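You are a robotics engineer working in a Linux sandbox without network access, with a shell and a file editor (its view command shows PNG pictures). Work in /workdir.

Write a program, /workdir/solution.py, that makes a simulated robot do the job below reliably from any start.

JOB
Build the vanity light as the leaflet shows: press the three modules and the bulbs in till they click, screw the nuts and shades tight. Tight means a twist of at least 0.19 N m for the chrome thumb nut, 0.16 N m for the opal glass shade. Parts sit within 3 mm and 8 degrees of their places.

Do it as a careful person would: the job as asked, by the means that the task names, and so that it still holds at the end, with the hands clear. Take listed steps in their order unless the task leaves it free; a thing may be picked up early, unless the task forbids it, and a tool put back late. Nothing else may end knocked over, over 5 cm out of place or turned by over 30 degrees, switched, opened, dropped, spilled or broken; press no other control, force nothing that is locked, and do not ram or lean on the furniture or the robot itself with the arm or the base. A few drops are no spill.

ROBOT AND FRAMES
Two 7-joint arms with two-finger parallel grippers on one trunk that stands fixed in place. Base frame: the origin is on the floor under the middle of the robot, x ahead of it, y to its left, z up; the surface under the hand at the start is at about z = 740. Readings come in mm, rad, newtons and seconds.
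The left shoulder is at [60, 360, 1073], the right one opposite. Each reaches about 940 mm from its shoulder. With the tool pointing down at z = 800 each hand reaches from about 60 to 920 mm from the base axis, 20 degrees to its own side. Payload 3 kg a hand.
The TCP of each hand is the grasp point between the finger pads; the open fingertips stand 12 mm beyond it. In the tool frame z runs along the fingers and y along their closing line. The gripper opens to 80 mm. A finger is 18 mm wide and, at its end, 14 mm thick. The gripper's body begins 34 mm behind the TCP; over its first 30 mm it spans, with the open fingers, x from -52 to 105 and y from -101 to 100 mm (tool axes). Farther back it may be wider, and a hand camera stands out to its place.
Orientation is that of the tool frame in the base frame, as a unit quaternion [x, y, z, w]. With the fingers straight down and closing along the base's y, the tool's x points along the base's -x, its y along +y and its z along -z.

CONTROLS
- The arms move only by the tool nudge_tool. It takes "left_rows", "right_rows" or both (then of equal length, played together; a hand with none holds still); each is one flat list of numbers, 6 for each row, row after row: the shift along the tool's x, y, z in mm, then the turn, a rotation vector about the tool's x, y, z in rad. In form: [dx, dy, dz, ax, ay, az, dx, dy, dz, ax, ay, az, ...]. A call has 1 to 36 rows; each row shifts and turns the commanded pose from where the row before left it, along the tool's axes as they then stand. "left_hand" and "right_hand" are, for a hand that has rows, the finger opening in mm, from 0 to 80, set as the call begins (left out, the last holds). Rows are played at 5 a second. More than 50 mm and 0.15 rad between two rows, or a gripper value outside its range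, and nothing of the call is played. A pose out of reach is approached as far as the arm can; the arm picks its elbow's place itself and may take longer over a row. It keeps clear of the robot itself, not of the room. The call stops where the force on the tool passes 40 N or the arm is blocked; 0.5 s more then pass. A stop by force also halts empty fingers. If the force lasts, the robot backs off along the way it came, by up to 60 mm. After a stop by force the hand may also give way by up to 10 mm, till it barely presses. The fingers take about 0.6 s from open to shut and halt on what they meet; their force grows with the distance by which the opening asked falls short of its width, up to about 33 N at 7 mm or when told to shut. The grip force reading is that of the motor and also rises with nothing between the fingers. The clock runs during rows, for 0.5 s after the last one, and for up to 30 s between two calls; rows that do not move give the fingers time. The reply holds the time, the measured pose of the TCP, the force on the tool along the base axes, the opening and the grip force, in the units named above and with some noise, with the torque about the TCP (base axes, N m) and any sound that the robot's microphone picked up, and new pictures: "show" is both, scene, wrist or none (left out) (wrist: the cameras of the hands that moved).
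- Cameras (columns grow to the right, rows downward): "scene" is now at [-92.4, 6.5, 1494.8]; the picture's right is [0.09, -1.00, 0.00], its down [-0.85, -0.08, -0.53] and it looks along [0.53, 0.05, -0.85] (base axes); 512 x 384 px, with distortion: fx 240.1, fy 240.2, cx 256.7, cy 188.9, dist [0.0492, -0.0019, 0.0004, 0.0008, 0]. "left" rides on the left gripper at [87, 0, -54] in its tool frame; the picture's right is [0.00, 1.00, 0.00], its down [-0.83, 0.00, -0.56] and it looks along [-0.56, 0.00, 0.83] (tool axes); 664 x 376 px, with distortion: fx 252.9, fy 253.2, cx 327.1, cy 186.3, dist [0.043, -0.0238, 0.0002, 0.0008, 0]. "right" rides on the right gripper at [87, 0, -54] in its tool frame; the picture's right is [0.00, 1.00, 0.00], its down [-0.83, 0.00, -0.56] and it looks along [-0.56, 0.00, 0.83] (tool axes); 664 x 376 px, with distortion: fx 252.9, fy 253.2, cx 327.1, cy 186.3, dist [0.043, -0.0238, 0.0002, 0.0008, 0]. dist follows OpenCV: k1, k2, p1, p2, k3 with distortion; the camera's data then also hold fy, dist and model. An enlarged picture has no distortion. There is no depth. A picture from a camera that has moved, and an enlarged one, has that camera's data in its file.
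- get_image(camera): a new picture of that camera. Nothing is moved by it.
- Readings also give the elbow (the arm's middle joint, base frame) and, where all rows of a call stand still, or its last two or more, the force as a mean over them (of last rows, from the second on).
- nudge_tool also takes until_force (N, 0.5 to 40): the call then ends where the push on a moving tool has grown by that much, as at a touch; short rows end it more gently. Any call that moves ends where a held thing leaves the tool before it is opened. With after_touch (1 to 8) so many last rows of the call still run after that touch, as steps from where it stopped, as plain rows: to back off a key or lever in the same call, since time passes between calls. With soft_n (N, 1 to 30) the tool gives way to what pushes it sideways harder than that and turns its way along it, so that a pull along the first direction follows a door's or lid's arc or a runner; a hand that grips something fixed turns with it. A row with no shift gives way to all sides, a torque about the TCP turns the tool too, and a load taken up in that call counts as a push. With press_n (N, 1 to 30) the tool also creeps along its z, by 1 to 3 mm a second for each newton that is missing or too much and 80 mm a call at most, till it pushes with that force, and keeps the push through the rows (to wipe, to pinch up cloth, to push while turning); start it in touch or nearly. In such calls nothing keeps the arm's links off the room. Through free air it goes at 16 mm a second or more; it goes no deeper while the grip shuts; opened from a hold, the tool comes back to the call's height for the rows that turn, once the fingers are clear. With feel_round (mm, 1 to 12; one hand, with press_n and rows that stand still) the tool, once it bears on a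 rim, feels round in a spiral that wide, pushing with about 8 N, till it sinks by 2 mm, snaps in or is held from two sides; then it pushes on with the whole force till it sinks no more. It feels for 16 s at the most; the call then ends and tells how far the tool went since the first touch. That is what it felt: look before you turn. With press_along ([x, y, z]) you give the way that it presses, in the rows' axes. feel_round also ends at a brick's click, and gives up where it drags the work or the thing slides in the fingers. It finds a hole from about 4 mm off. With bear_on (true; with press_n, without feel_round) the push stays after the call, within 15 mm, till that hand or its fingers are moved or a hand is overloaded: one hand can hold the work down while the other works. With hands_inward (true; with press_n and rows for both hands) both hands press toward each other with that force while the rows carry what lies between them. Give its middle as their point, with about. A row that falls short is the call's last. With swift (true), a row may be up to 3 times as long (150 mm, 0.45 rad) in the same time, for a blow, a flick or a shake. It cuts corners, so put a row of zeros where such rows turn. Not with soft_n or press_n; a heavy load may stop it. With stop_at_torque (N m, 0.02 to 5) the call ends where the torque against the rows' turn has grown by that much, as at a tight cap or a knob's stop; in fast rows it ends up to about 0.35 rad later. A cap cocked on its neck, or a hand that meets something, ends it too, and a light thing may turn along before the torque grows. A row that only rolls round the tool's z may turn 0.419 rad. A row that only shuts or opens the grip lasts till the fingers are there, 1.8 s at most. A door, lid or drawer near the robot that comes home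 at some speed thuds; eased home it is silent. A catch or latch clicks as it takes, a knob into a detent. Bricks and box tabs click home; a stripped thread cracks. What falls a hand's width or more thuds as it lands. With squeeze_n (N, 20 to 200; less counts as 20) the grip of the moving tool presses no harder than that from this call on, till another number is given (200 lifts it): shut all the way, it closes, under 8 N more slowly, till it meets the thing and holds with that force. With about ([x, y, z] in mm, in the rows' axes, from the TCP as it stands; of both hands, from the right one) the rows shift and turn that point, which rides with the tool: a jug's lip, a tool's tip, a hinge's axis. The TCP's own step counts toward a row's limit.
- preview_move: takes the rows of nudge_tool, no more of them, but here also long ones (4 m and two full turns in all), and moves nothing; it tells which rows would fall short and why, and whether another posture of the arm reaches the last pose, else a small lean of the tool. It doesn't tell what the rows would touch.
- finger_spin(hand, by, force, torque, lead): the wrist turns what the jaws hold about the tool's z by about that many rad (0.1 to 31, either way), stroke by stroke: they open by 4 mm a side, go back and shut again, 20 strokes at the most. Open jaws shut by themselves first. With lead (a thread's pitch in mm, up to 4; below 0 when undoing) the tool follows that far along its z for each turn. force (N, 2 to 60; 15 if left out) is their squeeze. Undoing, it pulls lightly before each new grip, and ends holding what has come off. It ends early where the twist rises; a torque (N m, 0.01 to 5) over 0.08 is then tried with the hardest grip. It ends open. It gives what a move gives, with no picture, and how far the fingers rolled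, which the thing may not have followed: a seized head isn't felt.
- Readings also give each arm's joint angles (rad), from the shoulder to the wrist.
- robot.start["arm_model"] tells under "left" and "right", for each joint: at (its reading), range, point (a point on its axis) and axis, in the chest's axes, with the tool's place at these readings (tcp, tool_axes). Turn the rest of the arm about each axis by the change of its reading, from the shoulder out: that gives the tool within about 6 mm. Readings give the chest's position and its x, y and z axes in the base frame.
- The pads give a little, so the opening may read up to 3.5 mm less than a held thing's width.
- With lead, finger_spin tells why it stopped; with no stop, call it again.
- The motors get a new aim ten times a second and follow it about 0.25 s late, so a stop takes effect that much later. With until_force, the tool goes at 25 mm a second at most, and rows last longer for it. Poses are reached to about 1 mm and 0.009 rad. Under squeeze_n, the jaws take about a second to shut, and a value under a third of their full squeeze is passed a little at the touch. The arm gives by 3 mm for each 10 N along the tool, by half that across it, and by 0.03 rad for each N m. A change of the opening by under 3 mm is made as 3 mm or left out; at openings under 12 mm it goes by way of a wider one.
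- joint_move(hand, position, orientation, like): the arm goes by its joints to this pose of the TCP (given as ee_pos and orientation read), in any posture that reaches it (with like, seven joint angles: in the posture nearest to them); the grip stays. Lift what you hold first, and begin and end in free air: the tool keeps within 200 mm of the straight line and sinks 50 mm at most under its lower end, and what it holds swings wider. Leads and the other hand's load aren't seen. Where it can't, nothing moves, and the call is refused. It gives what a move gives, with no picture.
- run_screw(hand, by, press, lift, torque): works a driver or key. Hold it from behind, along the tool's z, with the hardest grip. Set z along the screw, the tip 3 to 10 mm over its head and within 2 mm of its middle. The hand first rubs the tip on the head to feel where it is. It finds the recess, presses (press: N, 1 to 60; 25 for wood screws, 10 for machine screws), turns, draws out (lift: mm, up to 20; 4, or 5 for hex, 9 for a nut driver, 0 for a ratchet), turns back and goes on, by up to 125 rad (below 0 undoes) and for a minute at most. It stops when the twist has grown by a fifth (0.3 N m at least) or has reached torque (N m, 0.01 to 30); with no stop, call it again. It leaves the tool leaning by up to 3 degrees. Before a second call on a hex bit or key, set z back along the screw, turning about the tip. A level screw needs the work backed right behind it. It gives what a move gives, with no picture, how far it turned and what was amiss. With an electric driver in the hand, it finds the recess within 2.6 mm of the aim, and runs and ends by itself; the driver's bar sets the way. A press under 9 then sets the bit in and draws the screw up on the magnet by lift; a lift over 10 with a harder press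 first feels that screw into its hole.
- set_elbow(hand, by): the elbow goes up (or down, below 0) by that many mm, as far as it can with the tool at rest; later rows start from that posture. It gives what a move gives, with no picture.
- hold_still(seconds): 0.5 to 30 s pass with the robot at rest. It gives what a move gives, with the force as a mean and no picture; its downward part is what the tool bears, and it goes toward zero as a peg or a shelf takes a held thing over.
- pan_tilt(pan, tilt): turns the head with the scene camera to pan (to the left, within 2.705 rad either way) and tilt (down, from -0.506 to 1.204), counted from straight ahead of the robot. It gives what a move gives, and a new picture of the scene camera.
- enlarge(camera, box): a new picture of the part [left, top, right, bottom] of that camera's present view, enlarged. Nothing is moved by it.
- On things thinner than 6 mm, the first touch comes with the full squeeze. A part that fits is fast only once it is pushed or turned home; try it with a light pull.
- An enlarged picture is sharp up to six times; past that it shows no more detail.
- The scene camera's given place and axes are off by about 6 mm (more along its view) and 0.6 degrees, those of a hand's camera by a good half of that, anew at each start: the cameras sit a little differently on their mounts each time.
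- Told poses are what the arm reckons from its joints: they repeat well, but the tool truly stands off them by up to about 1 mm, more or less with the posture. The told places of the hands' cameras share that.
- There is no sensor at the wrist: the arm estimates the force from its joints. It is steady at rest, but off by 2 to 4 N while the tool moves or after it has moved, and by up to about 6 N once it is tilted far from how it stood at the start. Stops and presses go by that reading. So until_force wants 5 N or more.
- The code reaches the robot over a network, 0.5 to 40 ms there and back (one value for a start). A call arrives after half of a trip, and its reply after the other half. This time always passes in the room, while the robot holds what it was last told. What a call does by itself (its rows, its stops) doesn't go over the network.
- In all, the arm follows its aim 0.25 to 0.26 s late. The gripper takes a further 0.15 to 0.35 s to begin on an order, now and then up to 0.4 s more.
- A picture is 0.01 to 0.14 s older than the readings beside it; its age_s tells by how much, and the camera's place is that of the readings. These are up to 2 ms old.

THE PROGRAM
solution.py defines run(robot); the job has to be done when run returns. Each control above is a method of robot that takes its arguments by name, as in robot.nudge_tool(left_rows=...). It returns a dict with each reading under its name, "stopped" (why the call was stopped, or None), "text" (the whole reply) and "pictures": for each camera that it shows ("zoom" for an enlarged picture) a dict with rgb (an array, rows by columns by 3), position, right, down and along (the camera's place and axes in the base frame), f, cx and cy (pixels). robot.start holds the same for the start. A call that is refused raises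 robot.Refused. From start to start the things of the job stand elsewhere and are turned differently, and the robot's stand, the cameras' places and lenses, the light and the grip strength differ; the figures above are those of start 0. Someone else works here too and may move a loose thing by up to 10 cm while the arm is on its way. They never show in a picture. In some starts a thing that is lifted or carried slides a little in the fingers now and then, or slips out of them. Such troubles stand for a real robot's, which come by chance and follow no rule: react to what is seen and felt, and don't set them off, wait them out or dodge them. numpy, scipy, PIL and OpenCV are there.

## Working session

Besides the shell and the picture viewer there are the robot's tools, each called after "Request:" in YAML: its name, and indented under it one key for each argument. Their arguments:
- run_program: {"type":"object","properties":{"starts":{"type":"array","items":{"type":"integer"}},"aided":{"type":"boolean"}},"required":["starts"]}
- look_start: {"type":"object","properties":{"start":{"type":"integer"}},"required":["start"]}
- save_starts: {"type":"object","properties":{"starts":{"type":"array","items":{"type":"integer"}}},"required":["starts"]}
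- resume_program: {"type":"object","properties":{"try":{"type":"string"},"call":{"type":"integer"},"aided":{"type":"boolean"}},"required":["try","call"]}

Start 0 reads:
t: 0.0
left_ee_pos: [581.5, 305.9, 1053.4]
left_orientation: [0.0, 1.0, 0.0, 0.0]
left_force: [0.0, 0.0, 0.0]
left_ft_torque: [0.0, 0.0, 0.0]
left_finger_gap: 80.0
left_grip_force: 0.1
left_joint angles: [0.087, -0.051, 0.016, 2.176, 0.0, 1.016, 0.103]
left_elbow: [125.9, 352.9, 1392.8]
right_ee_pos: [495.4, -191.9, 1077.1]
right_orientation: [0.0, 1.0, 0.0, 0.0]
right_force: [0.0, 0.0, 0.0]
right_ft_torque: [0.0, 0.0, 0.0]
right_finger_gap: 80.0
right_grip_force: 0.1
right_joint angles: [0.22, -0.248, 0.14, 2.327, 0.04, 1.063, 0.337]
right_elbow: [59.0, -348.0, 1399.0]
chest position: [0.0, 0.0, 1072.9]
chest axes: [[1.0, -0.0002, 0.0], [0.0002, 1.0, 0.0], [0.0, 0.0, 1.0]]
head pan, tilt: [0.091, 1.014]
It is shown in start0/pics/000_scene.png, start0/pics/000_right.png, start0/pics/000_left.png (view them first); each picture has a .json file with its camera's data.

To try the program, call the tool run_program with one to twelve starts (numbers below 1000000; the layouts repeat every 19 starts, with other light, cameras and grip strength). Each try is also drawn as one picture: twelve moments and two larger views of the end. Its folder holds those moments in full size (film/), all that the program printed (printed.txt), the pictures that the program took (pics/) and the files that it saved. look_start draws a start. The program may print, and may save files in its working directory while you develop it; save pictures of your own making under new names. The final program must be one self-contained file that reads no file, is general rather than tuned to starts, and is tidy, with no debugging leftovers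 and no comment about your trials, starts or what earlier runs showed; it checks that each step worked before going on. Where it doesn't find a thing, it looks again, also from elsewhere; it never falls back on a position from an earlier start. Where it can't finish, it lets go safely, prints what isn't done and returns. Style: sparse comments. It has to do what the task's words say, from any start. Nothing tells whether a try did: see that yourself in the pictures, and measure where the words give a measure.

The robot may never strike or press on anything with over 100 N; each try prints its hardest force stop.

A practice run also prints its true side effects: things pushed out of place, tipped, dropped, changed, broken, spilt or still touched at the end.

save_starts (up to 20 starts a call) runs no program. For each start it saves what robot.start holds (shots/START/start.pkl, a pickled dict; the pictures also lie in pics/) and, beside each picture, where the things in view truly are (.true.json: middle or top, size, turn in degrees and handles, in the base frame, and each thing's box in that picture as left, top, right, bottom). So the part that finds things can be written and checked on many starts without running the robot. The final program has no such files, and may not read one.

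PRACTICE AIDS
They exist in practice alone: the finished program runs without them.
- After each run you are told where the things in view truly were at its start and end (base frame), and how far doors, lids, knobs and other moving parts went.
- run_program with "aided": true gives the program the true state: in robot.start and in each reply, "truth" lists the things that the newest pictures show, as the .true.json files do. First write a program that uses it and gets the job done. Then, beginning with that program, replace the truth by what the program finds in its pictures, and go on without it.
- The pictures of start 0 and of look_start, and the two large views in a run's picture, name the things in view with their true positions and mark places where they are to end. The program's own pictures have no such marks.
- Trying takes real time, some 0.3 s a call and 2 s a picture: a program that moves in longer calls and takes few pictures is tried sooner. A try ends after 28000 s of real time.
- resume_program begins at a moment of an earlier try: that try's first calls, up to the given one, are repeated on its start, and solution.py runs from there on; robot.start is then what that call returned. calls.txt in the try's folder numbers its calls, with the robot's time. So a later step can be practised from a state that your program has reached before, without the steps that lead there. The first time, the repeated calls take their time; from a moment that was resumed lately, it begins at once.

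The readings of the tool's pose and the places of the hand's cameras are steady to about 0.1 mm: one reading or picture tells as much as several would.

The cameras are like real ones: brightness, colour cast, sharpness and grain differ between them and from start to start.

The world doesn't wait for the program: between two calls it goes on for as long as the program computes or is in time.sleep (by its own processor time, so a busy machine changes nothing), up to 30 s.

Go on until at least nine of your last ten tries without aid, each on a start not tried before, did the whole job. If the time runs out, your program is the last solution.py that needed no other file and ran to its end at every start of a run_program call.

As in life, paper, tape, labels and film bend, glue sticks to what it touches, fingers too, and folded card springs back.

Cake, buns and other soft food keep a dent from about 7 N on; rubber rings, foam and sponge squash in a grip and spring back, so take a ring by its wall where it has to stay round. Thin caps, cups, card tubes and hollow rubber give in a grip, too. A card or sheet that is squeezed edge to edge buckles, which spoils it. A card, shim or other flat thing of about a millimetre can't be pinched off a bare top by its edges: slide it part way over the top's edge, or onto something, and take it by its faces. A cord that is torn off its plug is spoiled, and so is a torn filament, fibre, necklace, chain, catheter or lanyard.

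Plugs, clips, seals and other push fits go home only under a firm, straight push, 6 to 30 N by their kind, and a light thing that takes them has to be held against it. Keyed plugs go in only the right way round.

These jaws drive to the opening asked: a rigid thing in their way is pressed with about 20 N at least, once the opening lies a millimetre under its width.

```bash
cd /workdir; ls -laR . | head -50; nproc; free -g; python3 -c "import cv2, numpy, scipy; print(cv2.__version__, numpy.__version__, scipy.__version__)"; pip list 2>/dev/null | head -50
```

```text
.:
total 16
drwxr-xr-x  4 agent agent 4096 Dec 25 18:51 .
drwxr-xr-x 22 root  root  4096 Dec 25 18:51 ..
drwxr-xr-x  2 agent agent 4096 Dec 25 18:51 pics
drwxr-xr-x  3 agent agent 4096 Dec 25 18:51 start0

./pics:
total 8
drwxr-xr-x 2 agent agent 4096 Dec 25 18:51 .
drwxr-xr-x 4 agent agent 4096 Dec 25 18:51 ..

./start0:
total 12
drwxr-xr-x 3 agent agent 4096 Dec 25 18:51 .
drwxr-xr-x 4 agent agent 4096 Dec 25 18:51 ..
drwxr-xr-x 2 agent agent 4096 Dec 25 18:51 pics

./start0/pics:
total 984
drwxr-xr-x 2 agent agent   4096 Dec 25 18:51 .
drwxr-xr-x 3 agent agent   4096 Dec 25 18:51 ..
-rw-r--r-- 1 agent agent    272 Jan  1  1970 000_left.json
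-rw-r--r-- 1 agent agent 332602 Jan  1  1970 000_left.png
-rw-r--r-- 1 agent agent    273 Jan  1  1970 000_right.json
-rw-r--r-- 1 agent agent 369726 Jan  1  1970 000_right.png
-rw-r--r-- 1 agent agent    269 Jan  1  1970 000_scene.json
-rw-r--r-- 1 agent agent 276374 Jan  1  1970 000_scene.png
2
               total        used        free      shared  buff/cache   available
Mem:               3           0           3           0           0           3
Swap:              0           0           0
4.12.0 2.3.5 1.16.1
```

View /workdir/start0/pics/000_scene.png

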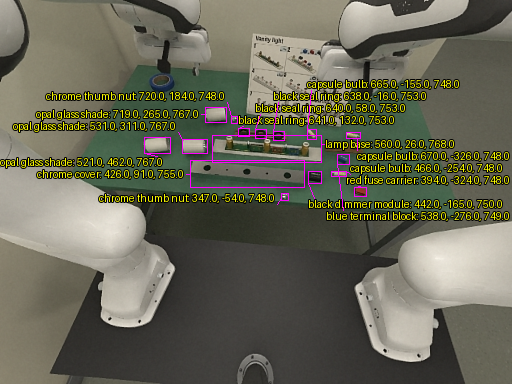

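View /workdir/start0/pics/000_right.png

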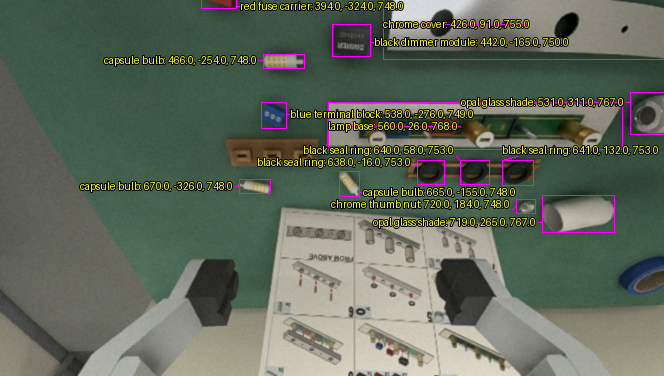

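View /workdir/start0/pics/000_left.png

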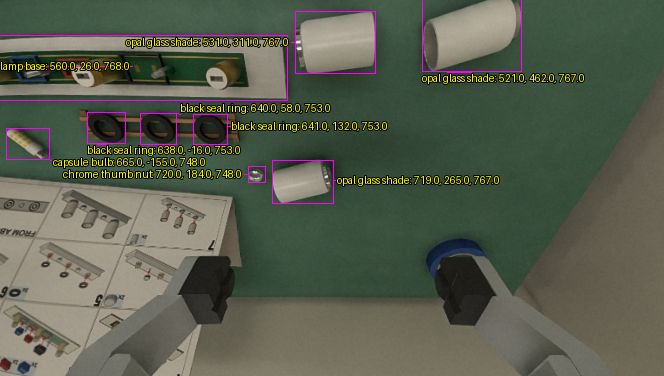

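Request:
save_starts:
  starts: [0,1,2,3,4,5,6,7,8,9,10,11,12,13,14,15,16,17,18]

```text
shots/0: start.pkl, pics/000_scene.true.json, pics/000_right.true.json, pics/000_left.true.json
shots/1: start.pkl, pics/000_scene.true.json, pics/000_right.true.json, pics/000_left.true.json
shots/2: start.pkl, pics/000_scene.true.json, pics/000_right.true.json, pics/000_left.true.json
shots/3: start.pkl, pics/000_scene.true.json, pics/000_right.true.json, pics/000_left.true.json
shots/4: start.pkl, pics/000_scene.true.json, pics/000_right.true.json, pics/000_left.true.json
shots/5: start.pkl, pics/000_scene.true.json, pics/000_right.true.json, pics/000_left.true.json
shots/6: start.pkl, pics/000_scene.true.json, pics/000_right.true.json, pics/000_left.true.json
shots/7: start.pkl, pics/000_scene.true.json, pics/000_right.true.json, pics/000_left.true.json
shots/8: start.pkl, pics/000_scene.true.json, pics/000_right.true.json, pics/000_left.true.json
shots/9: start.pkl, pics/000_scene.true.json, pics/000_right.true.json, pics/000_left.true.json
shots/10: start.pkl, pics/000_scene.true.json, pics/000_right.true.json, pics/000_left.true.json
shots/11: start.pkl, pics/000_scene.true.json, pics/000_right.true.json, pics/000_left.true.json
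shots/12: start.pkl, pics/000_scene.true.json, pics/000_right.true.json, pics/000_left.true.json
shots/13: start.pkl, pics/000_scene.true.json, pics/000_right.true.json, pics/000_left.true.json
shots/14: start.pkl, pics/000_scene.true.json, pics/000_right.true.json, pics/000_left.true.json
shots/15: start.pkl, pics/000_scene.true.json, pics/000_right.true.json, pics/000_left.true.json
shots/16: start.pkl, pics/000_scene.true.json, pics/000_right.true.json, pics/000_left.true.json
shots/17: start.pkl, pics/000_scene.true.json, pics/000_right.true.json, pics/000_left.true.json
shots/18: start.pkl, pics/000_scene.true.json, pics/000_right.true.json, pics/000_left.true.json
```

Request:
look_start:
  start: 1

```text
t: 0.0
left_ee_pos: [627.1, 201.8, 1012.9]
left_orientation: [0.001, 1.0, 0.0, 0.0]
left_force: [0.0, 0.0, 0.0]
left_ft_torque: [0.0, 0.0, 0.0]
left_finger_gap: 80.0
left_grip_force: 0.1
left_joint angles: [0.192, 0.18, 0.084, 1.995, -0.017, 0.969, 0.283]
left_elbow: [193.9, 326.9, 1369.0]
right_ee_pos: [580.7, -253.5, 1034.0]
right_orientation: [0.001, 1.0, 0.0, 0.0]
right_force: [0.0, 0.0, 0.0]
right_ft_torque: [0.0, 0.0, 0.0]
right_finger_gap: 80.0
right_grip_force: 0.0
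right_joint angles: [0.124, -0.007, 0.079, 2.178, 0.0, 0.97, 0.202]
right_elbow: [138.0, -344.0, 1390.1]
chest position: [-0.1, -0.0, 1072.9]
chest axes: [[1.0, -0.0002, 0.0], [0.0002, 1.0, 0.0], [0.0, 0.0, 1.0]]
head pan, tilt: [-0.059, 0.904]
pictures: runs/002_start1/pics/000_scene.png, runs/002_start1/pics/000_right.png, runs/002_start1/pics/000_left.png
```

```bash
cd /workdir; cat start0/pics/*.json; ls -R . | head -60
```

```text
{"position": [495.1, 305.1, 1106.3], "right": [0.0009, 1.0, -0.0002], "down": [0.8258, -0.0006, 0.5639], "along": [0.5639, -0.0006, -0.8258], "f": 252.9, "cx": 327.1, "cy": 186.3, "fy": 253.2, "dist": [0.043, -0.0238, 0.0002, 0.0008, 0], "model": "radial", "age_s": 0.032}{"position": [408.2, -192.2, 1130.8], "right": [0.0018, 1.0, -0.0004], "down": [0.8267, -0.0012, 0.5627], "along": [0.5627, -0.0013, -0.8267], "f": 252.9, "cx": 327.1, "cy": 186.3, "fy": 253.2, "dist": [0.043, -0.0238, 0.0002, 0.0008, 0], "model": "radial", "age_s": 0.043}{"position": [-92.4, 6.5, 1494.8], "right": [0.091, -0.9959, 0.0], "down": [-0.8457, -0.0773, -0.528], "along": [0.5258, 0.048, -0.8492], "f": 240.1, "cx": 256.7, "cy": 188.9, "fy": 240.2, "dist": [0.0492, -0.0019, 0.0004, 0.0008, 0], "model": "radial", "age_s": 0.042}.:
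pics
runs
shots
start0

./pics:

./runs:
002_start1

./runs/002_start1:
pics

./runs/002_start1/pics:
000_left.json
000_left.png
000_right.json
000_right.png
000_scene.json
000_scene.png

./shots:
0
1
10
11
12
13
14
15
16
17
18
2
3
4
5
6
7
8
9

./shots/0:
pics
start.pkl

./shots/0/pics:
000_left.json
000_left.png
000_left.true.json
000_right.json
000_right.png
000_right.true.json
000_scene.json
000_scene.png
000_scene.true.json

./shots/1:
pics
```

```bash
cd /workdir; cat shots/0/pics/000_scene.true.json; echo; python3 -c "
import pickle
d=pickle.load(open('shots/0/start.pkl','rb'))
for k,v in d.items():
    if k=='pictures':
        for c,p in v.items(): print(c,{a:(b if a!='rgb' else b.shape) for a,b in p.items()})
    else: print(k,repr(v))
"
```

```text
{"time_s": 0.0, "things": [{"name": "lamp base", "centre": [560.0, 26.0, 768.0], "size": [440.0, 70.0, 57.0], "yaw": -91.0, "tilt": 0, "foot_top_z": [740.0, 797.0], "box": [212, 135, 321, 162]}, {"name": "chrome cover", "centre": [426.0, 91.0, 755.0], "size": [420.0, 56.0, 30.0], "yaw": -91.0, "tilt": 0, "foot_top_z": [740.0, 770.0], "box": [190, 160, 304, 187]}, {"name": "black seal ring", "centre": [641.0, 132.0, 753.0], "size": [44.0, 44.0, 8.0], "yaw": -91.0, "tilt": 0, "foot_top_z": [749.0, 757.0], "box": [238, 128, 249, 136]}, {"name": "black seal ring", "centre": [640.0, 58.0, 753.0], "size": [44.0, 44.0, 8.0], "yaw": -91.0, "tilt": 0, "foot_top_z": [749.0, 757.0], "box": [255, 129, 266, 138]}, {"name": "black seal ring", "centre": [638.0, -16.0, 753.0], "size": [44.0, 44.0, 8.0], "yaw": -91.0, "tilt": 0, "foot_top_z": [749.0, 757.0], "box": [273, 131, 284, 140]}, {"name": "black dimmer module", "centre": [442.0, -165.0, 750.0], "size": [44.0, 30.0, 20.0], "yaw": -95.0, "tilt": 0, "foot_top_z": [740.0, 760.0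], "box": [308, 171, 321, 183]}, {"name": "red fuse carrier", "centre": [394.0, -324.0, 748.0], "size": [34.0, 16.0, 20.0], "yaw": -104.0, "tilt": 90, "foot_top_z": [740.0, 756.0], "box": [354, 187, 366, 196]}, {"name": "blue terminal block", "centre": [538.0, -276.0, 749.0], "size": [30.0, 24.0, 19.0], "yaw": 62.0, "tilt": 0, "foot_top_z": [740.0, 759.0], "box": [337, 154, 349, 164]}, {"name": "chrome thumb nut", "centre": [347.0, -54.0, 748.0], "size": [26.0, 26.0, 16.0], "yaw": 173.0, "tilt": 0, "foot_top_z": [740.0, 756.0], "box": [281, 193, 288, 200]}, {"name": "chrome thumb nut", "centre": [720.0, 184.0, 748.0], "size": [26.0, 26.0, 16.0], "yaw": 110.0, "tilt": 0, "foot_top_z": [740.0, 756.0], "box": [231, 116, 237, 123]}, {"name": "capsule bulb", "centre": [466.0, -254.0, 748.0], "size": [17.0, 17.0, 54.0], "yaw": -89.0, "tilt": 91, "foot_top_z": [739.0, 757.0], "box": [331, 171, 346, 176]}, {"name": "capsule bulb", "centre": [670.0, -326.0, 748.0], "size": [17.0, 17.0, 54.0], "yaw": 73.0, "tilt": 91, "foot_top_z": [739.0, 757.0], "box": [346, 132, 360, 138]}, {"name": "capsule bulb", "centre": [665.0, -155.0, 748.0], "size": [17.0, 17.0, 54.0], "yaw": -144.0, "tilt": 91, "foot_top_z": [739.0, 757.0], "box": [307, 129, 316, 139]}, {"name": "opal glass shade", "centre": [719.0, 265.0, 767.0], "size": [54.0, 54.0, 85.0], "yaw": 107.0, "tilt": 90, "foot_top_z": [740.0, 794.0], "box": [205, 107, 226, 122]}, {"name": "opal glass shade", "centre": [521.0, 462.0, 767.0], "size": [54.0, 54.0, 85.0], "yaw": 107.0, "tilt": 90, "foot_top_z": [740.0, 794.0], "box": [144, 137, 170, 153]}, {"name": "opal glass shade", "centre": [531.0, 311.0, 767.0], "size": [54.0, 54.0, 85.0], "yaw": -83.0, "tilt": 90, "foot_top_z": [740.0, 794.0], "box": [182, 139, 207, 153]}]}
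stopped None
text 't: 0.0\nleft_ee_pos: [581.5, 305.9, 1053.4]\nleft_orientation: [0.0, 1.0, 0.0, 0.0]\nleft_force: [0.0, 0.0, 0.0]\nleft_ft_torque: [0.0, 0.0, 0.0]\nleft_finger_gap: 80.0\nleft_grip_force: 0.1\nleft_joint angles: [0.087, -0.051, 0.016, 2.176, 0.0, 1.016, 0.103]\nleft_elbow: [125.9, 352.9, 1392.8]\nright_ee_pos: [495.4, -191.9, 1077.1]\nright_orientation: [0.0, 1.0, 0.0, 0.0]\nright_force: [0.0, 0.0, 0.0]\nright_ft_torque: [0.0, 0.0, 0.0]\nright_finger_gap: 80.0\nright_grip_force: 0.1\nright_joint angles: [0.22, -0.248, 0.14, 2.327, 0.04, 1.063, 0.337]\nright_elbow: [59.0, -348.0, 1399.0]\nchest position: [0.0, 0.0, 1072.9]\nchest axes: [[1.0, -0.0002, 0.0], [0.0002, 1.0, 0.0], [0.0, 0.0, 1.0]]\nhead pan, tilt: [0.091, 1.014]'
t 0.0
left_ee_pos [581.5, 305.9, 1053.4]
left_orientation [0.0, 1.0, 0.0, 0.0]
left_force [0.0, 0.0, 0.0]
left_ft_torque [0.0, 0.0, 0.0]
left_finger_gap 80.0
left_grip_force 0.1
left_joint angles [0.087, -0.051, 0.016, 2.176, 0.0, 1.016, 0.103]
left_elbow [125.9, 352.9, 1392.8]
right_ee_pos [495.4, -191.9, 1077.1]
right_orientation [0.0, 1.0, 0.0, 0.0]
right_force [0.0, 0.0, 0.0]
right_ft_torque [0.0, 0.0, 0.0]
right_finger_gap 80.0
right_grip_force 0.1
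right_joint angles [0.22, -0.248, 0.14, 2.327, 0.04, 1.063, 0.337]
right_elbow [59.0, -348.0, 1399.0]
chest position [0.0, 0.0, 1072.9]
chest axes [[1.0, -0.0002, 0.0], [0.0002, 1.0, 0.0], [0.0, 0.0, 1.0]]
head pan, tilt [0.091, 1.014]
scene {'position': array([ -92.4,    6.5, 1494.8]), 'right': array([ 0.091 , -0.9959,  0.    ]), 'down': array([-0.8457, -0.0773, -0.528 ]), 'along': array([ 0.5258,  0.048 , -0.8492]), 'f': 240.1, 'cx': 256.7, 'cy': 188.9, 'fy': 240.2, 'dist': array([ 0.0492, -0.0019,  0.0004,  0.0008,  0.    ]), 'model': 'radial', 'age_s': 0.042, 'rgb': (384, 512, 3)}
right {'position': array([ 408.2, -192.2, 1130.8]), 'right': array([ 1.8e-03,  1.0e+00, -4.0e-04]), 'down': array([ 0.8267, -0.0012,  0.5627]), 'along': array([ 0.5627, -0.0013, -0.8267]), 'f': 252.9, 'cx': 327.1, 'cy': 186.3, 'fy': 253.2, 'dist': array([ 0.043 , -0.0238,  0.0002,  0.0008,  0.    ]), 'model': 'radial', 'age_s': 0.043, 'rgb': (376, 664, 3)}
left {'position': array([ 495.1,  305.1, 1106.3]), 'right': array([ 9.e-04,  1.e+00, -2.e-04]), 'down': array([ 8.258e-01, -6.000e-04,  5.639e-01]), 'along': array([ 5.639e-01, -6.000e-04, -8.258e-01]), 'f': 252.9, 'cx': 327.1, 'cy': 186.3, 'fy': 253.2, 'dist': array([ 0.043 , -0.0238,  0.0002,  0.0008,  0.    ]), 'model': 'radial', 'age_s': 0.032, 'rgb': (376, 664, 3)}
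arm_model {'left': {'at': [0.08814, -0.05114, 0.01501, 2.17712, 0.00052, 1.01508, 0.10385], 'range': [[-2.86234, 2.86234], [-1.72788, 1.72788], [-2.86234, 2.86234], [0.10472, 3.03687], [-2.86234, 2.86234], [-0.57596, 3.12414], [-3.64774, 2.07694]], 'point': [[60.0, 360.0, 0.0], [60.0, 360.0, 0.0], [43.9, 361.4, 315.6], [125.9, 352.9, 319.8], [493.7, 315.0, 187.5], [493.7, 315.0, 187.5], [581.3, 306.0, 80.5]], 'axis': [[0.0, 0.0, -1.0], [0.088, 0.9961, 0.0], [0.0508, -0.0045, -0.9987], [0.1029, 0.9947, 0.0008], [-0.8453, 0.087, 0.5271], [0.1026, 0.9947, 0.0003], [-0.0005, -0.0002, 1.0]], 'slides': [False, False, False, False, False, False, False], 'tcp': [581.4, 306.0, -19.5], 'tool_axes': [[-1.0, -0.001, -0.0005], [-0.001, 1.0, 0.0002], [0.0005, 0.0002, -1.0]]}, 'right': {'at': [0.22026, -0.24784, 0.14032, 2.32565, 0.03979, 1.06238, 0.33685], 'range': [[-2.86234, 2.86234], [-1.72788, 1.72788], [-2.86234, 2.86234], [0.10472, 3.03687], [-2.86234, 2.86234], [-0.57596, 3.12414], [-3.64774, 2.07694]], 'point': [[60.0, -360.0, 0.0], [60.0, -360.0, 0.0], [-15.7, -376.9, 306.3], [59.1, -348.4, 326.4], [412.4, -221.1, 211.2], [412.4, -221.1, 211.2], [495.4, -192.0, 104.2]], 'axis': [[0.0, 0.0, 1.0], [-0.2185, 0.9758, 0.0], [-0.2394, -0.0536, 0.9694], [-0.3486, 0.9366, -0.0343], [0.8241, 0.2888, -0.4873], [-0.3305, 0.9438, 0.0004], [-0.0007, 0.0002, -1.0]], 'slides': [False, False, False, False, False, False, False], 'tcp': [495.3, -192.0, 4.2], 'tool_axes': [[-1.0, 0.0, 0.0007], [0.0, 1.0, 0.0002], [-0.0007, 0.0002, -1.0]]}}
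```

View /workdir/runs/002_start1/pics/000_scene.png

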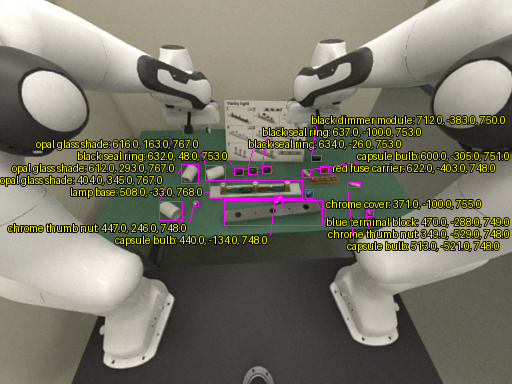

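```bash
cd /workdir; cat > solution.py <<'EOF'
import numpy as np
from PIL import Image
def run(robot):
    def z(cam, box, name):
        r = robot.enlarge(camera=cam, box=box)
        p = r["pictures"]["zoom"]
        print(name, {k:(v if k!='rgb' else v.shape) for k,v in p.items()})
        print(r["text"])
        Image.fromarray(p["rgb"]).save(name+".png")
    z("scene",[240,25,340,115],"leaf")
    z("scene",[180,110,330,200],"base")
    z("scene",[290,120,380,205],"small")
    z("right",[260,200,520,376],"leaf2")
    z("right",[320,90,630,200],"base2")
    z("right",[210,90,380,200],"rack")
EOF
python3 - <<'EOF'
import json,glob
for s in range(19):
    th={}
    allt=[]
    for c in ['scene','left','right']:
        for t in json.load(open(f'/workdir/shots/{s}/pics/000_{c}.true.json'))['things']:
            k=(t['name'],tuple(t['centre']))
            if k not in th: th[k]=t
    print('---',s,len(th))
    for k in sorted(th):
        t=th[k]; print('  ',t['name'],t['centre'],t['size'],t['yaw'],t['tilt'])
EOF
```

```text
--- 0 16
   black dimmer module [442.0, -165.0, 750.0] [44.0, 30.0, 20.0] -95.0 0
   black seal ring [638.0, -16.0, 753.0] [44.0, 44.0, 8.0] -91.0 0
   black seal ring [640.0, 58.0, 753.0] [44.0, 44.0, 8.0] -91.0 0
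   black seal ring [641.0, 132.0, 753.0] [44.0, 44.0, 8.0] -91.0 0
   blue terminal block [538.0, -276.0, 749.0] [30.0, 24.0, 19.0] 62.0 0
   capsule bulb [466.0, -254.0, 748.0] [17.0, 17.0, 54.0] -89.0 91
   capsule bulb [665.0, -155.0, 748.0] [17.0, 17.0, 54.0] -144.0 91
   capsule bulb [670.0, -326.0, 748.0] [17.0, 17.0, 54.0] 73.0 91
   chrome cover [426.0, 91.0, 755.0] [420.0, 56.0, 30.0] -91.0 0
   chrome thumb nut [347.0, -54.0, 748.0] [26.0, 26.0, 16.0] 173.0 0
   chrome thumb nut [720.0, 184.0, 748.0] [26.0, 26.0, 16.0] 110.0 0
   lamp base [560.0, 26.0, 768.0] [440.0, 70.0, 57.0] -91.0 0
   opal glass shade [521.0, 462.0, 767.0] [54.0, 54.0, 85.0] 107.0 90
   opal glass shade [531.0, 311.0, 767.0] [54.0, 54.0, 85.0] -83.0 90
   opal glass shade [719.0, 265.0, 767.0] [54.0, 54.0, 85.0] 107.0 90
   red fuse carrier [394.0, -324.0, 748.0] [34.0, 16.0, 20.0] -104.0 90
--- 1 16
   black dimmer module [712.0, -383.0, 750.0] [44.0, 30.0, 20.0] -91.0 0
   black seal ring [632.0, 48.0, 753.0] [44.0, 44.0, 8.0] -88.0 0
   black seal ring [634.0, -26.0, 753.0] [44.0, 44.0, 8.0] -88.0 0
   black seal ring [637.0, -100.0, 753.0] [44.0, 44.0, 8.0] -88.0 0
   blue terminal block [470.0, -288.0, 749.0] [30.0, 24.0, 19.0] -52.0 0
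   capsule bulb [440.0, -134.0, 748.0] [17.0, 17.0, 54.0] -41.0 91
   capsule bulb [513.0, -521.0, 748.0] [17.0, 17.0, 54.0] -114.0 91
   capsule bulb [600.0, -305.0, 751.0] [17.0, 17.0, 54.0] -34.0 82
   chrome cover [371.0, -100.0, 755.0] [420.0, 56.0, 30.0] -86.0 0
   chrome thumb nut [349.0, -529.0, 748.0] [26.0, 26.0, 16.0] 56.0 0
   chrome thumb nut [447.0, 246.0, 748.0] [26.0, 26.0, 16.0] 70.0 0
   lamp base [508.0, -33.0, 768.0] [440.0, 70.0, 57.0] -91.0 0
   opal glass shade [404.0, 345.0, 767.0] [54.0, 54.0, 85.0] 53.0 90
   opal glass shade [612.0, 293.0, 767.0] [54.0, 54.0, 85.0] 163.0 90
   opal glass shade [616.0, 163.0, 767.0] [54.0, 54.0, 85.0] -64.0 90
   red fuse carrier [622.0, -403.0, 748.0] [34.0, 16.0, 20.0] 118.0 90
--- 2 16
   black dimmer module [523.0, -197.0, 750.0] [44.0, 30.0, 20.0] -179.0 0
   black seal ring [760.0, 122.0, 753.0] [44.0, 44.0, 8.0] -86.0 0
   black seal ring [765.0, 48.0, 753.0] [44.0, 44.0, 8.0] -86.0 0
   black seal ring [770.0, -26.0, 753.0] [44.0, 44.0, 8.0] -86.0 0
   blue terminal block [817.0, -277.0, 749.0] [30.0, 24.0, 19.0] -111.0 0
   capsule bulb [439.0, -125.0, 748.0] [17.0, 17.0, 54.0] -107.0 91
   capsule bulb [444.0, -180.0, 748.0] [17.0, 17.0, 54.0] 54.0 91
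   capsule bulb [588.0, -251.0, 748.0] [17.0, 17.0, 54.0] -96.0 91
   chrome cover [534.0, 77.0, 755.0] [420.0, 56.0, 30.0] -95.0 0
   chrome thumb nut [590.0, 355.0, 748.0] [26.0, 26.0, 16.0] 157.0 0
   chrome thumb nut [793.0, -168.0, 748.0] [26.0, 26.0, 16.0] 68.0 0
   lamp base [656.0, 48.0, 768.0] [440.0, 70.0, 57.0] -95.0 0
   opal glass shade [507.0, 380.0, 767.0] [54.0, 54.0, 85.0] 153.0 90
   opal glass shade [688.0, 354.0, 767.0] [54.0, 54.0, 85.0] -12.0 90
   opal glass shade [845.0, 381.0, 767.0] [54.0, 54.0, 85.0] -19.0 90
   red fuse carrier [496.0, -361.0, 748.0] [34.0, 16.0, 20.0] -51.0 90
--- 3 16
   black dimmer module [673.0, -440.0, 750.0] [44.0, 30.0, 20.0] 110.0 0
   black seal ring [644.0, -47.0, 753.0] [44.0, 44.0, 8.0] -99.0 0
   black seal ring [656.0, 26.0, 753.0] [44.0, 44.0, 8.0] -99.0 0
   black seal ring [667.0, 99.0, 753.0] [44.0, 44.0, 8.0] -99.0 0
   blue terminal block [517.0, -409.0, 749.0] [30.0, 24.0, 19.0] -91.0 0
   capsule bulb [515.0, -264.0, 748.0] [17.0, 17.0, 54.0] -164.0 91
   capsule bulb [629.0, -149.0, 748.0] [17.0, 17.0, 54.0] -70.0 91
   capsule bulb [664.0, -223.0, 748.0] [17.0, 17.0, 54.0] 14.0 91
   chrome cover [402.0, -12.0, 755.0] [420.0, 56.0, 30.0] -89.0 0
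   chrome thumb nut [672.0, -311.0, 748.0] [26.0, 26.0, 16.0] 158.0 0
   chrome thumb nut [685.0, 335.0, 748.0] [26.0, 26.0, 16.0] -175.0 0
   lamp base [543.0, 9.0, 768.0] [440.0, 70.0, 57.0] -95.0 0
   opal glass shade [567.0, 318.0, 767.0] [54.0, 54.0, 85.0] 0.0 90
   opal glass shade [619.0, 433.0, 767.0] [54.0, 54.0, 85.0] -169.0 90
   opal glass shade [772.0, 274.0, 767.0] [54.0, 54.0, 85.0] 78.0 90
   red fuse carrier [394.0, -425.0, 748.0] [34.0, 16.0, 20.0] 124.0 90
--- 4 16
   black dimmer module [676.0, -398.0, 750.0] [44.0, 30.0, 20.0] -119.0 0
   black seal ring [650.0, -169.0, 753.0] [44.0, 44.0, 8.0] -103.0 0
   black seal ring [666.0, -97.0, 753.0] [44.0, 44.0, 8.0] -103.0 0
   black seal ring [682.0, -24.0, 753.0] [44.0, 44.0, 8.0] -103.0 0
   blue terminal block [394.0, -515.0, 749.0] [30.0, 24.0, 19.0] 66.0 0
   capsule bulb [416.0, -398.0, 748.0] [17.0, 17.0, 54.0] 89.0 91
   capsule bulb [607.0, -582.0, 748.0] [17.0, 17.0, 54.0] -106.0 91
   capsule bulb [648.0, -308.0, 748.0] [17.0, 17.0, 54.0] -122.0 91
   chrome cover [411.0, -63.0, 755.0] [420.0, 56.0, 30.0] 77.0 0
   chrome thumb nut [410.0, -326.0, 748.0] [26.0, 26.0, 16.0] -61.0 0
   chrome thumb nut [669.0, 86.0, 748.0] [26.0, 26.0, 16.0] 121.0 0
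   lamp base [551.0, -102.0, 768.0] [440.0, 70.0, 57.0] -92.0 0
   opal glass shade [495.0, 262.0, 767.0] [54.0, 54.0, 85.0] 106.0 90
   opal glass shade [726.0, 294.0, 767.0] [54.0, 54.0, 85.0] 134.0 90
   opal glass shade [811.0, 143.0, 767.0] [54.0, 54.0, 85.0] -50.0 90
   red fuse carrier [463.0, -543.0, 748.0] [34.0, 16.0, 20.0] 64.0 90
--- 5 16
   black dimmer module [447.0, -349.0, 750.0] [44.0, 30.0, 20.0] -111.0 0
   black seal ring [697.0, -61.0, 753.0] [44.0, 44.0, 8.0] -92.0 0
   black seal ring [699.0, 13.0, 753.0] [44.0, 44.0, 8.0] -92.0 0
   black seal ring [702.0, 87.0, 753.0] [44.0, 44.0, 8.0] -92.0 0
   blue terminal block [641.0, -144.0, 749.0] [30.0, 24.0, 19.0] 83.0 0
   capsule bulb [532.0, -414.0, 748.0] [17.0, 17.0, 54.0] 0.0 91
   capsule bulb [667.0, -227.0, 748.0] [17.0, 17.0, 54.0] 26.0 91
   capsule bulb [673.0, -377.0, 748.0] [17.0, 17.0, 54.0] 122.0 91
   chrome cover [440.0, 0.0, 755.0] [420.0, 56.0, 30.0] -90.0 0
   chrome thumb nut [383.0, -5.0, 748.0] [26.0, 26.0, 16.0] -179.0 0
   chrome thumb nut [513.0, -363.0, 748.0] [26.0, 26.0, 16.0] -149.0 0
   lamp base [528.0, 10.0, 768.0] [440.0, 70.0, 57.0] -92.0 0
   opal glass shade [401.0, 328.0, 767.0] [54.0, 54.0, 85.0] -84.0 90
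   opal glass shade [580.0, 422.0, 767.0] [54.0, 54.0, 85.0] 36.0 90
   opal glass shade [652.0, 206.0, 767.0] [54.0, 54.0, 85.0] -164.0 90
   red fuse carrier [383.0, -132.0, 748.0] [34.0, 16.0, 20.0] 95.0 90
--- 6 16
   black dimmer module [429.0, -398.0, 750.0] [44.0, 30.0, 20.0] -16.0 0
   black seal ring [605.0, -159.0, 753.0] [44.0, 44.0, 8.0] -91.0 0
   black seal ring [607.0, -85.0, 753.0] [44.0, 44.0, 8.0] -91.0 0
   black seal ring [609.0, -11.0, 753.0] [44.0, 44.0, 8.0] -91.0 0
   blue terminal block [439.0, -326.0, 749.0] [30.0, 24.0, 19.0] 37.0 0
   capsule bulb [347.0, -452.0, 748.0] [17.0, 17.0, 54.0] 66.0 91
   capsule bulb [458.0, -163.0, 748.0] [17.0, 17.0, 54.0] -92.0 91
   capsule bulb [492.0, -352.0, 748.0] [17.0, 17.0, 54.0] -85.0 91
   chrome cover [374.0, -81.0, 755.0] [420.0, 56.0, 30.0] -88.0 0
   chrome thumb nut [309.0, 42.0, 748.0] [26.0, 26.0, 16.0] -100.0 0
   chrome thumb nut [559.0, -524.0, 748.0] [26.0, 26.0, 16.0] -62.0 0
   lamp base [525.0, -45.0, 768.0] [440.0, 70.0, 57.0] -90.0 0
   opal glass shade [533.0, 369.0, 767.0] [54.0, 54.0, 85.0] 38.0 90
   opal glass shade [686.0, 211.0, 767.0] [54.0, 54.0, 85.0] -46.0 90
   opal glass shade [713.0, 311.0, 767.0] [54.0, 54.0, 85.0] 178.0 90
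   red fuse carrier [632.0, -406.0, 748.0] [34.0, 16.0, 20.0] 55.0 90
--- 7 16
   black dimmer module [400.0, -373.0, 750.0] [44.0, 30.0, 20.0] -166.0 0
   black seal ring [549.0, 101.0, 753.0] [44.0, 44.0, 8.0] -89.0 0
   black seal ring [550.0, 27.0, 753.0] [44.0, 44.0, 8.0] -89.0 0
   black seal ring [552.0, -47.0, 753.0] [44.0, 44.0, 8.0] -89.0 0
   blue terminal block [300.0, -355.0, 749.0] [30.0, 24.0, 19.0] -50.0 0
   capsule bulb [242.0, -298.0, 748.0] [17.0, 17.0, 54.0] -64.0 91
   capsule bulb [365.0, -270.0, 748.0] [17.0, 17.0, 54.0] -136.0 91
   capsule bulb [463.0, -275.0, 751.0] [17.0, 17.0, 54.0] -151.0 82
   chrome cover [314.0, 33.0, 755.0] [420.0, 56.0, 30.0] 74.0 0
   chrome thumb nut [446.0, -449.0, 748.0] [26.0, 26.0, 16.0] -155.0 0
   chrome thumb nut [745.0, 304.0, 748.0] [26.0, 26.0, 16.0] 159.0 0
   lamp base [455.0, 50.0, 768.0] [440.0, 70.0, 57.0] -90.0 0
   opal glass shade [280.0, 300.0, 767.0] [54.0, 54.0, 85.0] 178.0 90
   opal glass shade [388.0, 442.0, 767.0] [54.0, 54.0, 85.0] 141.0 90
   opal glass shade [489.0, 361.0, 767.0] [54.0, 54.0, 85.0] 91.0 90
   red fuse carrier [404.0, -213.0, 748.0] [34.0, 16.0, 20.0] -28.0 90
--- 8 16
   black dimmer module [453.0, -203.0, 750.0] [44.0, 30.0, 20.0] 78.0 0
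   black seal ring [702.0, -24.0, 753.0] [44.0, 44.0, 8.0] -90.0 0
   black seal ring [702.0, 50.0, 753.0] [44.0, 44.0, 8.0] -90.0 0
   black seal ring [702.0, 124.0, 753.0] [44.0, 44.0, 8.0] -90.0 0
   blue terminal block [440.0, -131.0, 749.0] [30.0, 24.0, 19.0] 179.0 0
   capsule bulb [571.0, -206.0, 748.0] [17.0, 17.0, 54.0] 19.0 91
   capsule bulb [618.0, -400.0, 748.0] [17.0, 17.0, 54.0] 156.0 91
   capsule bulb [743.0, -128.0, 748.0] [17.0, 17.0, 54.0] -6.0 91
   chrome cover [511.0, 88.0, 755.0] [420.0, 56.0, 30.0] -91.0 0
   chrome thumb nut [508.0, -229.0, 748.0] [26.0, 26.0, 16.0] -120.0 0
   chrome thumb nut [547.0, 502.0, 748.0] [26.0, 26.0, 16.0] 105.0 0
   lamp base [616.0, 66.0, 768.0] [440.0, 70.0, 57.0] -91.0 0
   opal glass shade [493.0, 404.0, 767.0] [54.0, 54.0, 85.0] 109.0 90
   opal glass shade [670.0, 381.0, 767.0] [54.0, 54.0, 85.0] 138.0 90
   opal glass shade [745.0, 214.0, 767.0] [54.0, 54.0, 85.0] 61.0 90
   red fuse carrier [483.0, -279.0, 748.0] [34.0, 16.0, 20.0] 168.0 90
--- 9 16
   black dimmer module [770.0, -249.0, 750.0] [44.0, 30.0, 20.0] 59.0 0
   black seal ring [709.0, 51.0, 753.0] [44.0, 44.0, 8.0] -81.0 0
   black seal ring [720.0, -22.0, 753.0] [44.0, 44.0, 8.0] -81.0 0
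   black seal ring [732.0, -95.0, 753.0] [44.0, 44.0, 8.0] -81.0 0
   blue terminal block [582.0, -374.0, 749.0] [30.0, 24.0, 19.0] 105.0 0
   capsule bulb [420.0, -301.0, 748.0] [17.0, 17.0, 54.0] -79.0 91
   capsule bulb [473.0, -213.0, 748.0] [17.0, 17.0, 54.0] -153.0 91
   capsule bulb [517.0, -274.0, 748.0] [17.0, 17.0, 54.0] -51.0 91
   chrome cover [513.0, 59.0, 755.0] [420.0, 56.0, 30.0] -89.0 0
   chrome thumb nut [414.0, -22.0, 748.0] [26.0, 26.0, 16.0] 156.0 0
   chrome thumb nut [443.0, 184.0, 748.0] [26.0, 26.0, 16.0] -16.0 0
   lamp base [603.0, 117.0, 768.0] [440.0, 70.0, 57.0] -91.0 0
   opal glass shade [619.0, 438.0, 767.0] [54.0, 54.0, 85.0] -86.0 90
   opal glass shade [722.0, 417.0, 767.0] [54.0, 54.0, 85.0] 43.0 90
   opal glass shade [742.0, 250.0, 767.0] [54.0, 54.0, 85.0] -32.0 90
   red fuse carrier [423.0, -150.0, 748.0] [34.0, 16.0, 20.0] 158.0 90
--- 10 16
   black dimmer module [522.0, -370.0, 750.0] [44.0, 30.0, 20.0] -178.0 0
   black seal ring [759.0, -105.0, 753.0] [44.0, 44.0, 8.0] -96.0 0
   black seal ring [767.0, -32.0, 753.0] [44.0, 44.0, 8.0] -96.0 0
   black seal ring [776.0, 42.0, 753.0] [44.0, 44.0, 8.0] -96.0 0
   blue terminal block [460.0, -290.0, 749.0] [30.0, 24.0, 19.0] -88.0 0
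   capsule bulb [494.0, -430.0, 748.0] [17.0, 17.0, 54.0] 17.0 91
   capsule bulb [624.0, -368.0, 748.0] [17.0, 17.0, 54.0] -127.0 91
   capsule bulb [845.0, -368.0, 748.0] [17.0, 17.0, 54.0] 165.0 91
   chrome cover [547.0, -83.0, 755.0] [420.0, 56.0, 30.0] 98.0 0
   chrome thumb nut [456.0, -169.0, 748.0] [26.0, 26.0, 16.0] -58.0 0
   chrome thumb nut [774.0, 259.0, 748.0] [26.0, 26.0, 16.0] 24.0 0
   lamp base [670.0, -51.0, 768.0] [440.0, 70.0, 57.0] -92.0 0
   opal glass shade [527.0, 221.0, 767.0] [54.0, 54.0, 85.0] -126.0 90
   opal glass shade [579.0, 420.0, 767.0] [54.0, 54.0, 85.0] 177.0 90
   opal glass shade [660.0, 382.0, 767.0] [54.0, 54.0, 85.0] -15.0 90
   red fuse carrier [760.0, -215.0, 748.0] [34.0, 16.0, 20.0] -62.0 90
--- 11 16
   black dimmer module [478.0, -292.0, 750.0] [44.0, 30.0, 20.0] 34.0 0
   black seal ring [785.0, -155.0, 753.0] [44.0, 44.0, 8.0] -94.0 0
   black seal ring [790.0, -82.0, 753.0] [44.0, 44.0, 8.0] -94.0 0
   black seal ring [795.0, -8.0, 753.0] [44.0, 44.0, 8.0] -94.0 0
   blue terminal block [816.0, -472.0, 749.0] [30.0, 24.0, 19.0] 118.0 0
   capsule bulb [489.0, -459.0, 748.0] [17.0, 17.0, 54.0] 162.0 91
   capsule bulb [575.0, -457.0, 748.0] [17.0, 17.0, 54.0] -121.0 91
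   capsule bulb [740.0, -249.0, 748.0] [17.0, 17.0, 54.0] 130.0 91
   chrome cover [558.0, -71.0, 755.0] [420.0, 56.0, 30.0] -91.0 0
   chrome thumb nut [601.0, -541.0, 748.0] [26.0, 26.0, 16.0] 143.0 0
   chrome thumb nut [805.0, 80.0, 748.0] [26.0, 26.0, 16.0] -11.0 0
   lamp base [647.0, -58.0, 768.0] [440.0, 70.0, 57.0] -89.0 0
   opal glass shade [529.0, 366.0, 767.0] [54.0, 54.0, 85.0] -84.0 90
   opal glass shade [604.0, 224.0, 767.0] [54.0, 54.0, 85.0] 163.0 90
   opal glass shade [711.0, 289.0, 767.0] [54.0, 54.0, 85.0] -98.0 90
   red fuse carrier [638.0, -405.0, 748.0] [34.0, 16.0, 20.0] -142.0 90
--- 12 16
   black dimmer module [370.0, -385.0, 750.0] [44.0, 30.0, 20.0] 179.0 0
   black seal ring [656.0, 118.0, 753.0] [44.0, 44.0, 8.0] -76.0 0
   black seal ring [675.0, 47.0, 753.0] [44.0, 44.0, 8.0] -76.0 0
   black seal ring [693.0, -25.0, 753.0] [44.0, 44.0, 8.0] -76.0 0
   blue terminal block [707.0, -421.0, 749.0] [30.0, 24.0, 19.0] -99.0 0
   capsule bulb [459.0, -391.0, 748.0] [17.0, 17.0, 54.0] 84.0 91
   capsule bulb [612.0, -111.0, 748.0] [17.0, 17.0, 54.0] -87.0 91
   capsule bulb [698.0, -275.0, 748.0] [17.0, 17.0, 54.0] 38.0 91
   chrome cover [430.0, 116.0, 755.0] [420.0, 56.0, 30.0] 91.0 0
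   chrome thumb nut [501.0, 340.0, 748.0] [26.0, 26.0, 16.0] 146.0 0
   chrome thumb nut [672.0, -105.0, 748.0] [26.0, 26.0, 16.0] -167.0 0
   lamp base [546.0, 86.0, 768.0] [440.0, 70.0, 57.0] -89.0 0
   opal glass shade [526.0, 478.0, 767.0] [54.0, 54.0, 85.0] 118.0 90
   opal glass shade [661.0, 242.0, 767.0] [54.0, 54.0, 85.0] -45.0 90
   opal glass shade [675.0, 447.0, 767.0] [54.0, 54.0, 85.0] -126.0 90
   red fuse carrier [368.0, -191.0, 748.0] [34.0, 16.0, 20.0] 53.0 90
--- 13 16
   black dimmer module [346.0, -409.0, 750.0] [44.0, 30.0, 20.0] 34.0 0
   black seal ring [632.0, -85.0, 753.0] [44.0, 44.0, 8.0] -95.0 0
   black seal ring [638.0, -12.0, 753.0] [44.0, 44.0, 8.0] -95.0 0
   black seal ring [645.0, 62.0, 753.0] [44.0, 44.0, 8.0] -95.0 0
   blue terminal block [330.0, -271.0, 749.0] [30.0, 24.0, 19.0] 36.0 0
   capsule bulb [368.0, -185.0, 748.0] [17.0, 17.0, 54.0] -118.0 91
   capsule bulb [437.0, -402.0, 748.0] [17.0, 17.0, 54.0] 48.0 91
   capsule bulb [641.0, -410.0, 748.0] [17.0, 17.0, 54.0] 81.0 91
   chrome cover [392.0, 73.0, 755.0] [420.0, 56.0, 30.0] 87.0 0
   chrome thumb nut [318.0, 191.0, 748.0] [26.0, 26.0, 16.0] 116.0 0
   chrome thumb nut [619.0, -170.0, 748.0] [26.0, 26.0, 16.0] 50.0 0
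   lamp base [516.0, 72.0, 768.0] [440.0, 70.0, 57.0] -92.0 0
   opal glass shade [334.0, 354.0, 767.0] [54.0, 54.0, 85.0] -79.0 90
   opal glass shade [532.0, 499.0, 767.0] [54.0, 54.0, 85.0] 34.0 90
   opal glass shade [633.0, 362.0, 767.0] [54.0, 54.0, 85.0] 37.0 90
   red fuse carrier [622.0, -308.0, 748.0] [34.0, 16.0, 20.0] 42.0 90
--- 14 16
   black dimmer module [404.0, -141.0, 750.0] [44.0, 30.0, 20.0] -55.0 0
   black seal ring [638.0, 21.0, 753.0] [44.0, 44.0, 8.0] -80.0 0
   black seal ring [651.0, -52.0, 753.0] [44.0, 44.0, 8.0] -80.0 0
   black seal ring [664.0, -125.0, 753.0] [44.0, 44.0, 8.0] -80.0 0
   blue terminal block [376.0, -350.0, 749.0] [30.0, 24.0, 19.0] -135.0 0
   capsule bulb [461.0, -419.0, 748.0] [17.0, 17.0, 54.0] -46.0 91
   capsule bulb [595.0, -230.0, 750.0] [17.0, 17.0, 54.0] 18.0 96
   capsule bulb [659.0, -417.0, 748.0] [17.0, 17.0, 54.0] -177.0 91
   chrome cover [380.0, 199.0, 755.0] [420.0, 56.0, 30.0] -94.0 0
   chrome thumb nut [391.0, -58.0, 748.0] [26.0, 26.0, 16.0] -55.0 0
   chrome thumb nut [626.0, 300.0, 748.0] [26.0, 26.0, 16.0] -49.0 0
   lamp base [534.0, 33.0, 768.0] [440.0, 70.0, 57.0] -89.0 0
   opal glass shade [509.0, 377.0, 767.0] [54.0, 54.0, 85.0] 50.0 90
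   opal glass shade [647.0, 388.0, 767.0] [54.0, 54.0, 85.0] 22.0 90
   opal glass shade [687.0, 206.0, 782.0] [54.0, 54.0, 85.0] -91.0 0
   red fuse carrier [655.0, -363.0, 748.0] [34.0, 16.0, 20.0] 57.0 90
--- 15 16
   black dimmer module [370.0, -62.0, 750.0] [44.0, 30.0, 20.0] 46.0 0
   black seal ring [638.0, -61.0, 753.0] [44.0, 44.0, 8.0] -95.0 0
   black seal ring [645.0, 13.0, 753.0] [44.0, 44.0, 8.0] -95.0 0
   black seal ring [651.0, 86.0, 753.0] [44.0, 44.0, 8.0] -95.0 0
   blue terminal block [715.0, -214.0, 749.0] [30.0, 24.0, 19.0] 104.0 0
   capsule bulb [498.0, -263.0, 748.0] [17.0, 17.0, 54.0] -149.0 91
   capsule bulb [531.0, -424.0, 748.0] [17.0, 17.0, 54.0] -39.0 91
   capsule bulb [640.0, -354.0, 751.0] [17.0, 17.0, 54.0] 52.0 81
   chrome cover [450.0, -2.0, 755.0] [420.0, 56.0, 30.0] -89.0 0
   chrome thumb nut [386.0, -315.0, 748.0] [26.0, 26.0, 16.0] 37.0 0
   chrome thumb nut [436.0, 273.0, 748.0] [26.0, 26.0, 16.0] -177.0 0
   lamp base [548.0, 23.0, 768.0] [440.0, 70.0, 57.0] -91.0 0
   opal glass shade [532.0, 357.0, 767.0] [54.0, 54.0, 85.0] 3.0 90
   opal glass shade [685.0, 217.0, 767.0] [54.0, 54.0, 85.0] 128.0 90
   opal glass shade [816.0, 284.0, 767.0] [54.0, 54.0, 85.0] 68.0 90
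   red fuse carrier [675.0, -307.0, 748.0] [34.0, 16.0, 20.0] -41.0 90
--- 16 16
   black dimmer module [644.0, -198.0, 750.0] [44.0, 30.0, 20.0] -38.0 0
   black seal ring [678.0, 42.0, 753.0] [44.0, 44.0, 8.0] -89.0 0
   black seal ring [679.0, -32.0, 753.0] [44.0, 44.0, 8.0] -89.0 0
   black seal ring [681.0, -106.0, 753.0] [44.0, 44.0, 8.0] -89.0 0
   blue terminal block [662.0, -449.0, 749.0] [30.0, 24.0, 19.0] -146.0 0
   capsule bulb [408.0, -284.0, 748.0] [17.0, 17.0, 54.0] -63.0 91
   capsule bulb [498.0, -281.0, 748.0] [17.0, 17.0, 54.0] -29.0 91
   capsule bulb [734.0, -239.0, 748.0] [17.0, 17.0, 54.0] 173.0 91
   chrome cover [400.0, 66.0, 755.0] [420.0, 56.0, 30.0] -93.0 0
   chrome thumb nut [601.0, 433.0, 748.0] [26.0, 26.0, 16.0] -15.0 0
   chrome thumb nut [748.0, -299.0, 748.0] [26.0, 26.0, 16.0] 118.0 0
   lamp base [532.0, -7.0, 768.0] [440.0, 70.0, 57.0] -86.0 0
   opal glass shade [428.0, 392.0, 767.0] [54.0, 54.0, 85.0] 53.0 90
   opal glass shade [550.0, 283.0, 767.0] [54.0, 54.0, 85.0] -77.0 90
   opal glass shade [669.0, 244.0, 767.0] [54.0, 54.0, 85.0] -151.0 90
   red fuse carrier [446.0, -384.0, 748.0] [34.0, 16.0, 20.0] 50.0 90
--- 17 16
   black dimmer module [370.0, -91.0, 750.0] [44.0, 30.0, 20.0] 168.0 0
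   black seal ring [640.0, -44.0, 753.0] [44.0, 44.0, 8.0] -90.0 0
   black seal ring [640.0, 30.0, 753.0] [44.0, 44.0, 8.0] -90.0 0
   black seal ring [640.0, 104.0, 753.0] [44.0, 44.0, 8.0] -90.0 0
   blue terminal block [432.0, -423.0, 749.0] [30.0, 24.0, 19.0] -113.0 0
   capsule bulb [452.0, -221.0, 748.0] [17.0, 17.0, 54.0] -148.0 91
   capsule bulb [683.0, -263.0, 748.0] [17.0, 17.0, 54.0] -14.0 91
   capsule bulb [703.0, 29.0, 748.0] [17.0, 17.0, 54.0] -43.0 91
   chrome cover [457.0, 56.0, 755.0] [420.0, 56.0, 30.0] -89.0 0
   chrome thumb nut [544.0, 368.0, 748.0] [26.0, 26.0, 16.0] 89.0 0
   chrome thumb nut [591.0, -444.0, 748.0] [26.0, 26.0, 16.0] 144.0 0
   lamp base [551.0, 49.0, 768.0] [440.0, 70.0, 57.0] -94.0 0
   opal glass shade [470.0, 430.0, 767.0] [54.0, 54.0, 85.0] 67.0 90
   opal glass shade [583.0, 473.0, 767.0] [54.0, 54.0, 85.0] 28.0 90
   opal glass shade [701.0, 247.0, 767.0] [54.0, 54.0, 85.0] 91.0 90
   red fuse carrier [398.0, -289.0, 748.0] [34.0, 16.0, 20.0] -52.0 90
--- 18 16
   black dimmer module [566.0, -299.0, 750.0] [44.0, 30.0, 20.0] -138.0 0
   black seal ring [684.0, -39.0, 753.0] [44.0, 44.0, 8.0] -96.0 0
   black seal ring [691.0, 35.0, 753.0] [44.0, 44.0, 8.0] -96.0 0
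   black seal ring [699.0, 108.0, 753.0] [44.0, 44.0, 8.0] -96.0 0
   blue terminal block [543.0, -216.0, 749.0] [30.0, 24.0, 19.0] 118.0 0
   capsule bulb [432.0, -3.0, 748.0] [17.0, 17.0, 54.0] -76.0 91
   capsule bulb [687.0, -86.0, 752.0] [17.0, 17.0, 54.0] 11.0 78
   capsule bulb [761.0, -104.0, 748.0] [17.0, 17.0, 54.0] -112.0 91
   chrome cover [504.0, 84.0, 755.0] [420.0, 56.0, 30.0] -90.0 0
   chrome thumb nut [490.0, -162.0, 748.0] [26.0, 26.0, 16.0] -178.0 0
   chrome thumb nut [693.0, 241.0, 748.0] [26.0, 26.0, 16.0] 158.0 0
   lamp base [589.0, 112.0, 768.0] [440.0, 70.0, 57.0] -88.0 0
   opal glass shade [495.0, 422.0, 767.0] [54.0, 54.0, 85.0] -106.0 90
   opal glass shade [631.0, 483.0, 767.0] [54.0, 54.0, 85.0] -162.0 90
   opal glass shade [687.0, 360.0, 767.0] [54.0, 54.0, 85.0] -102.0 90
   red fuse carrier [487.0, -288.0, 748.0] [34.0, 16.0, 20.0] -126.0 90
```

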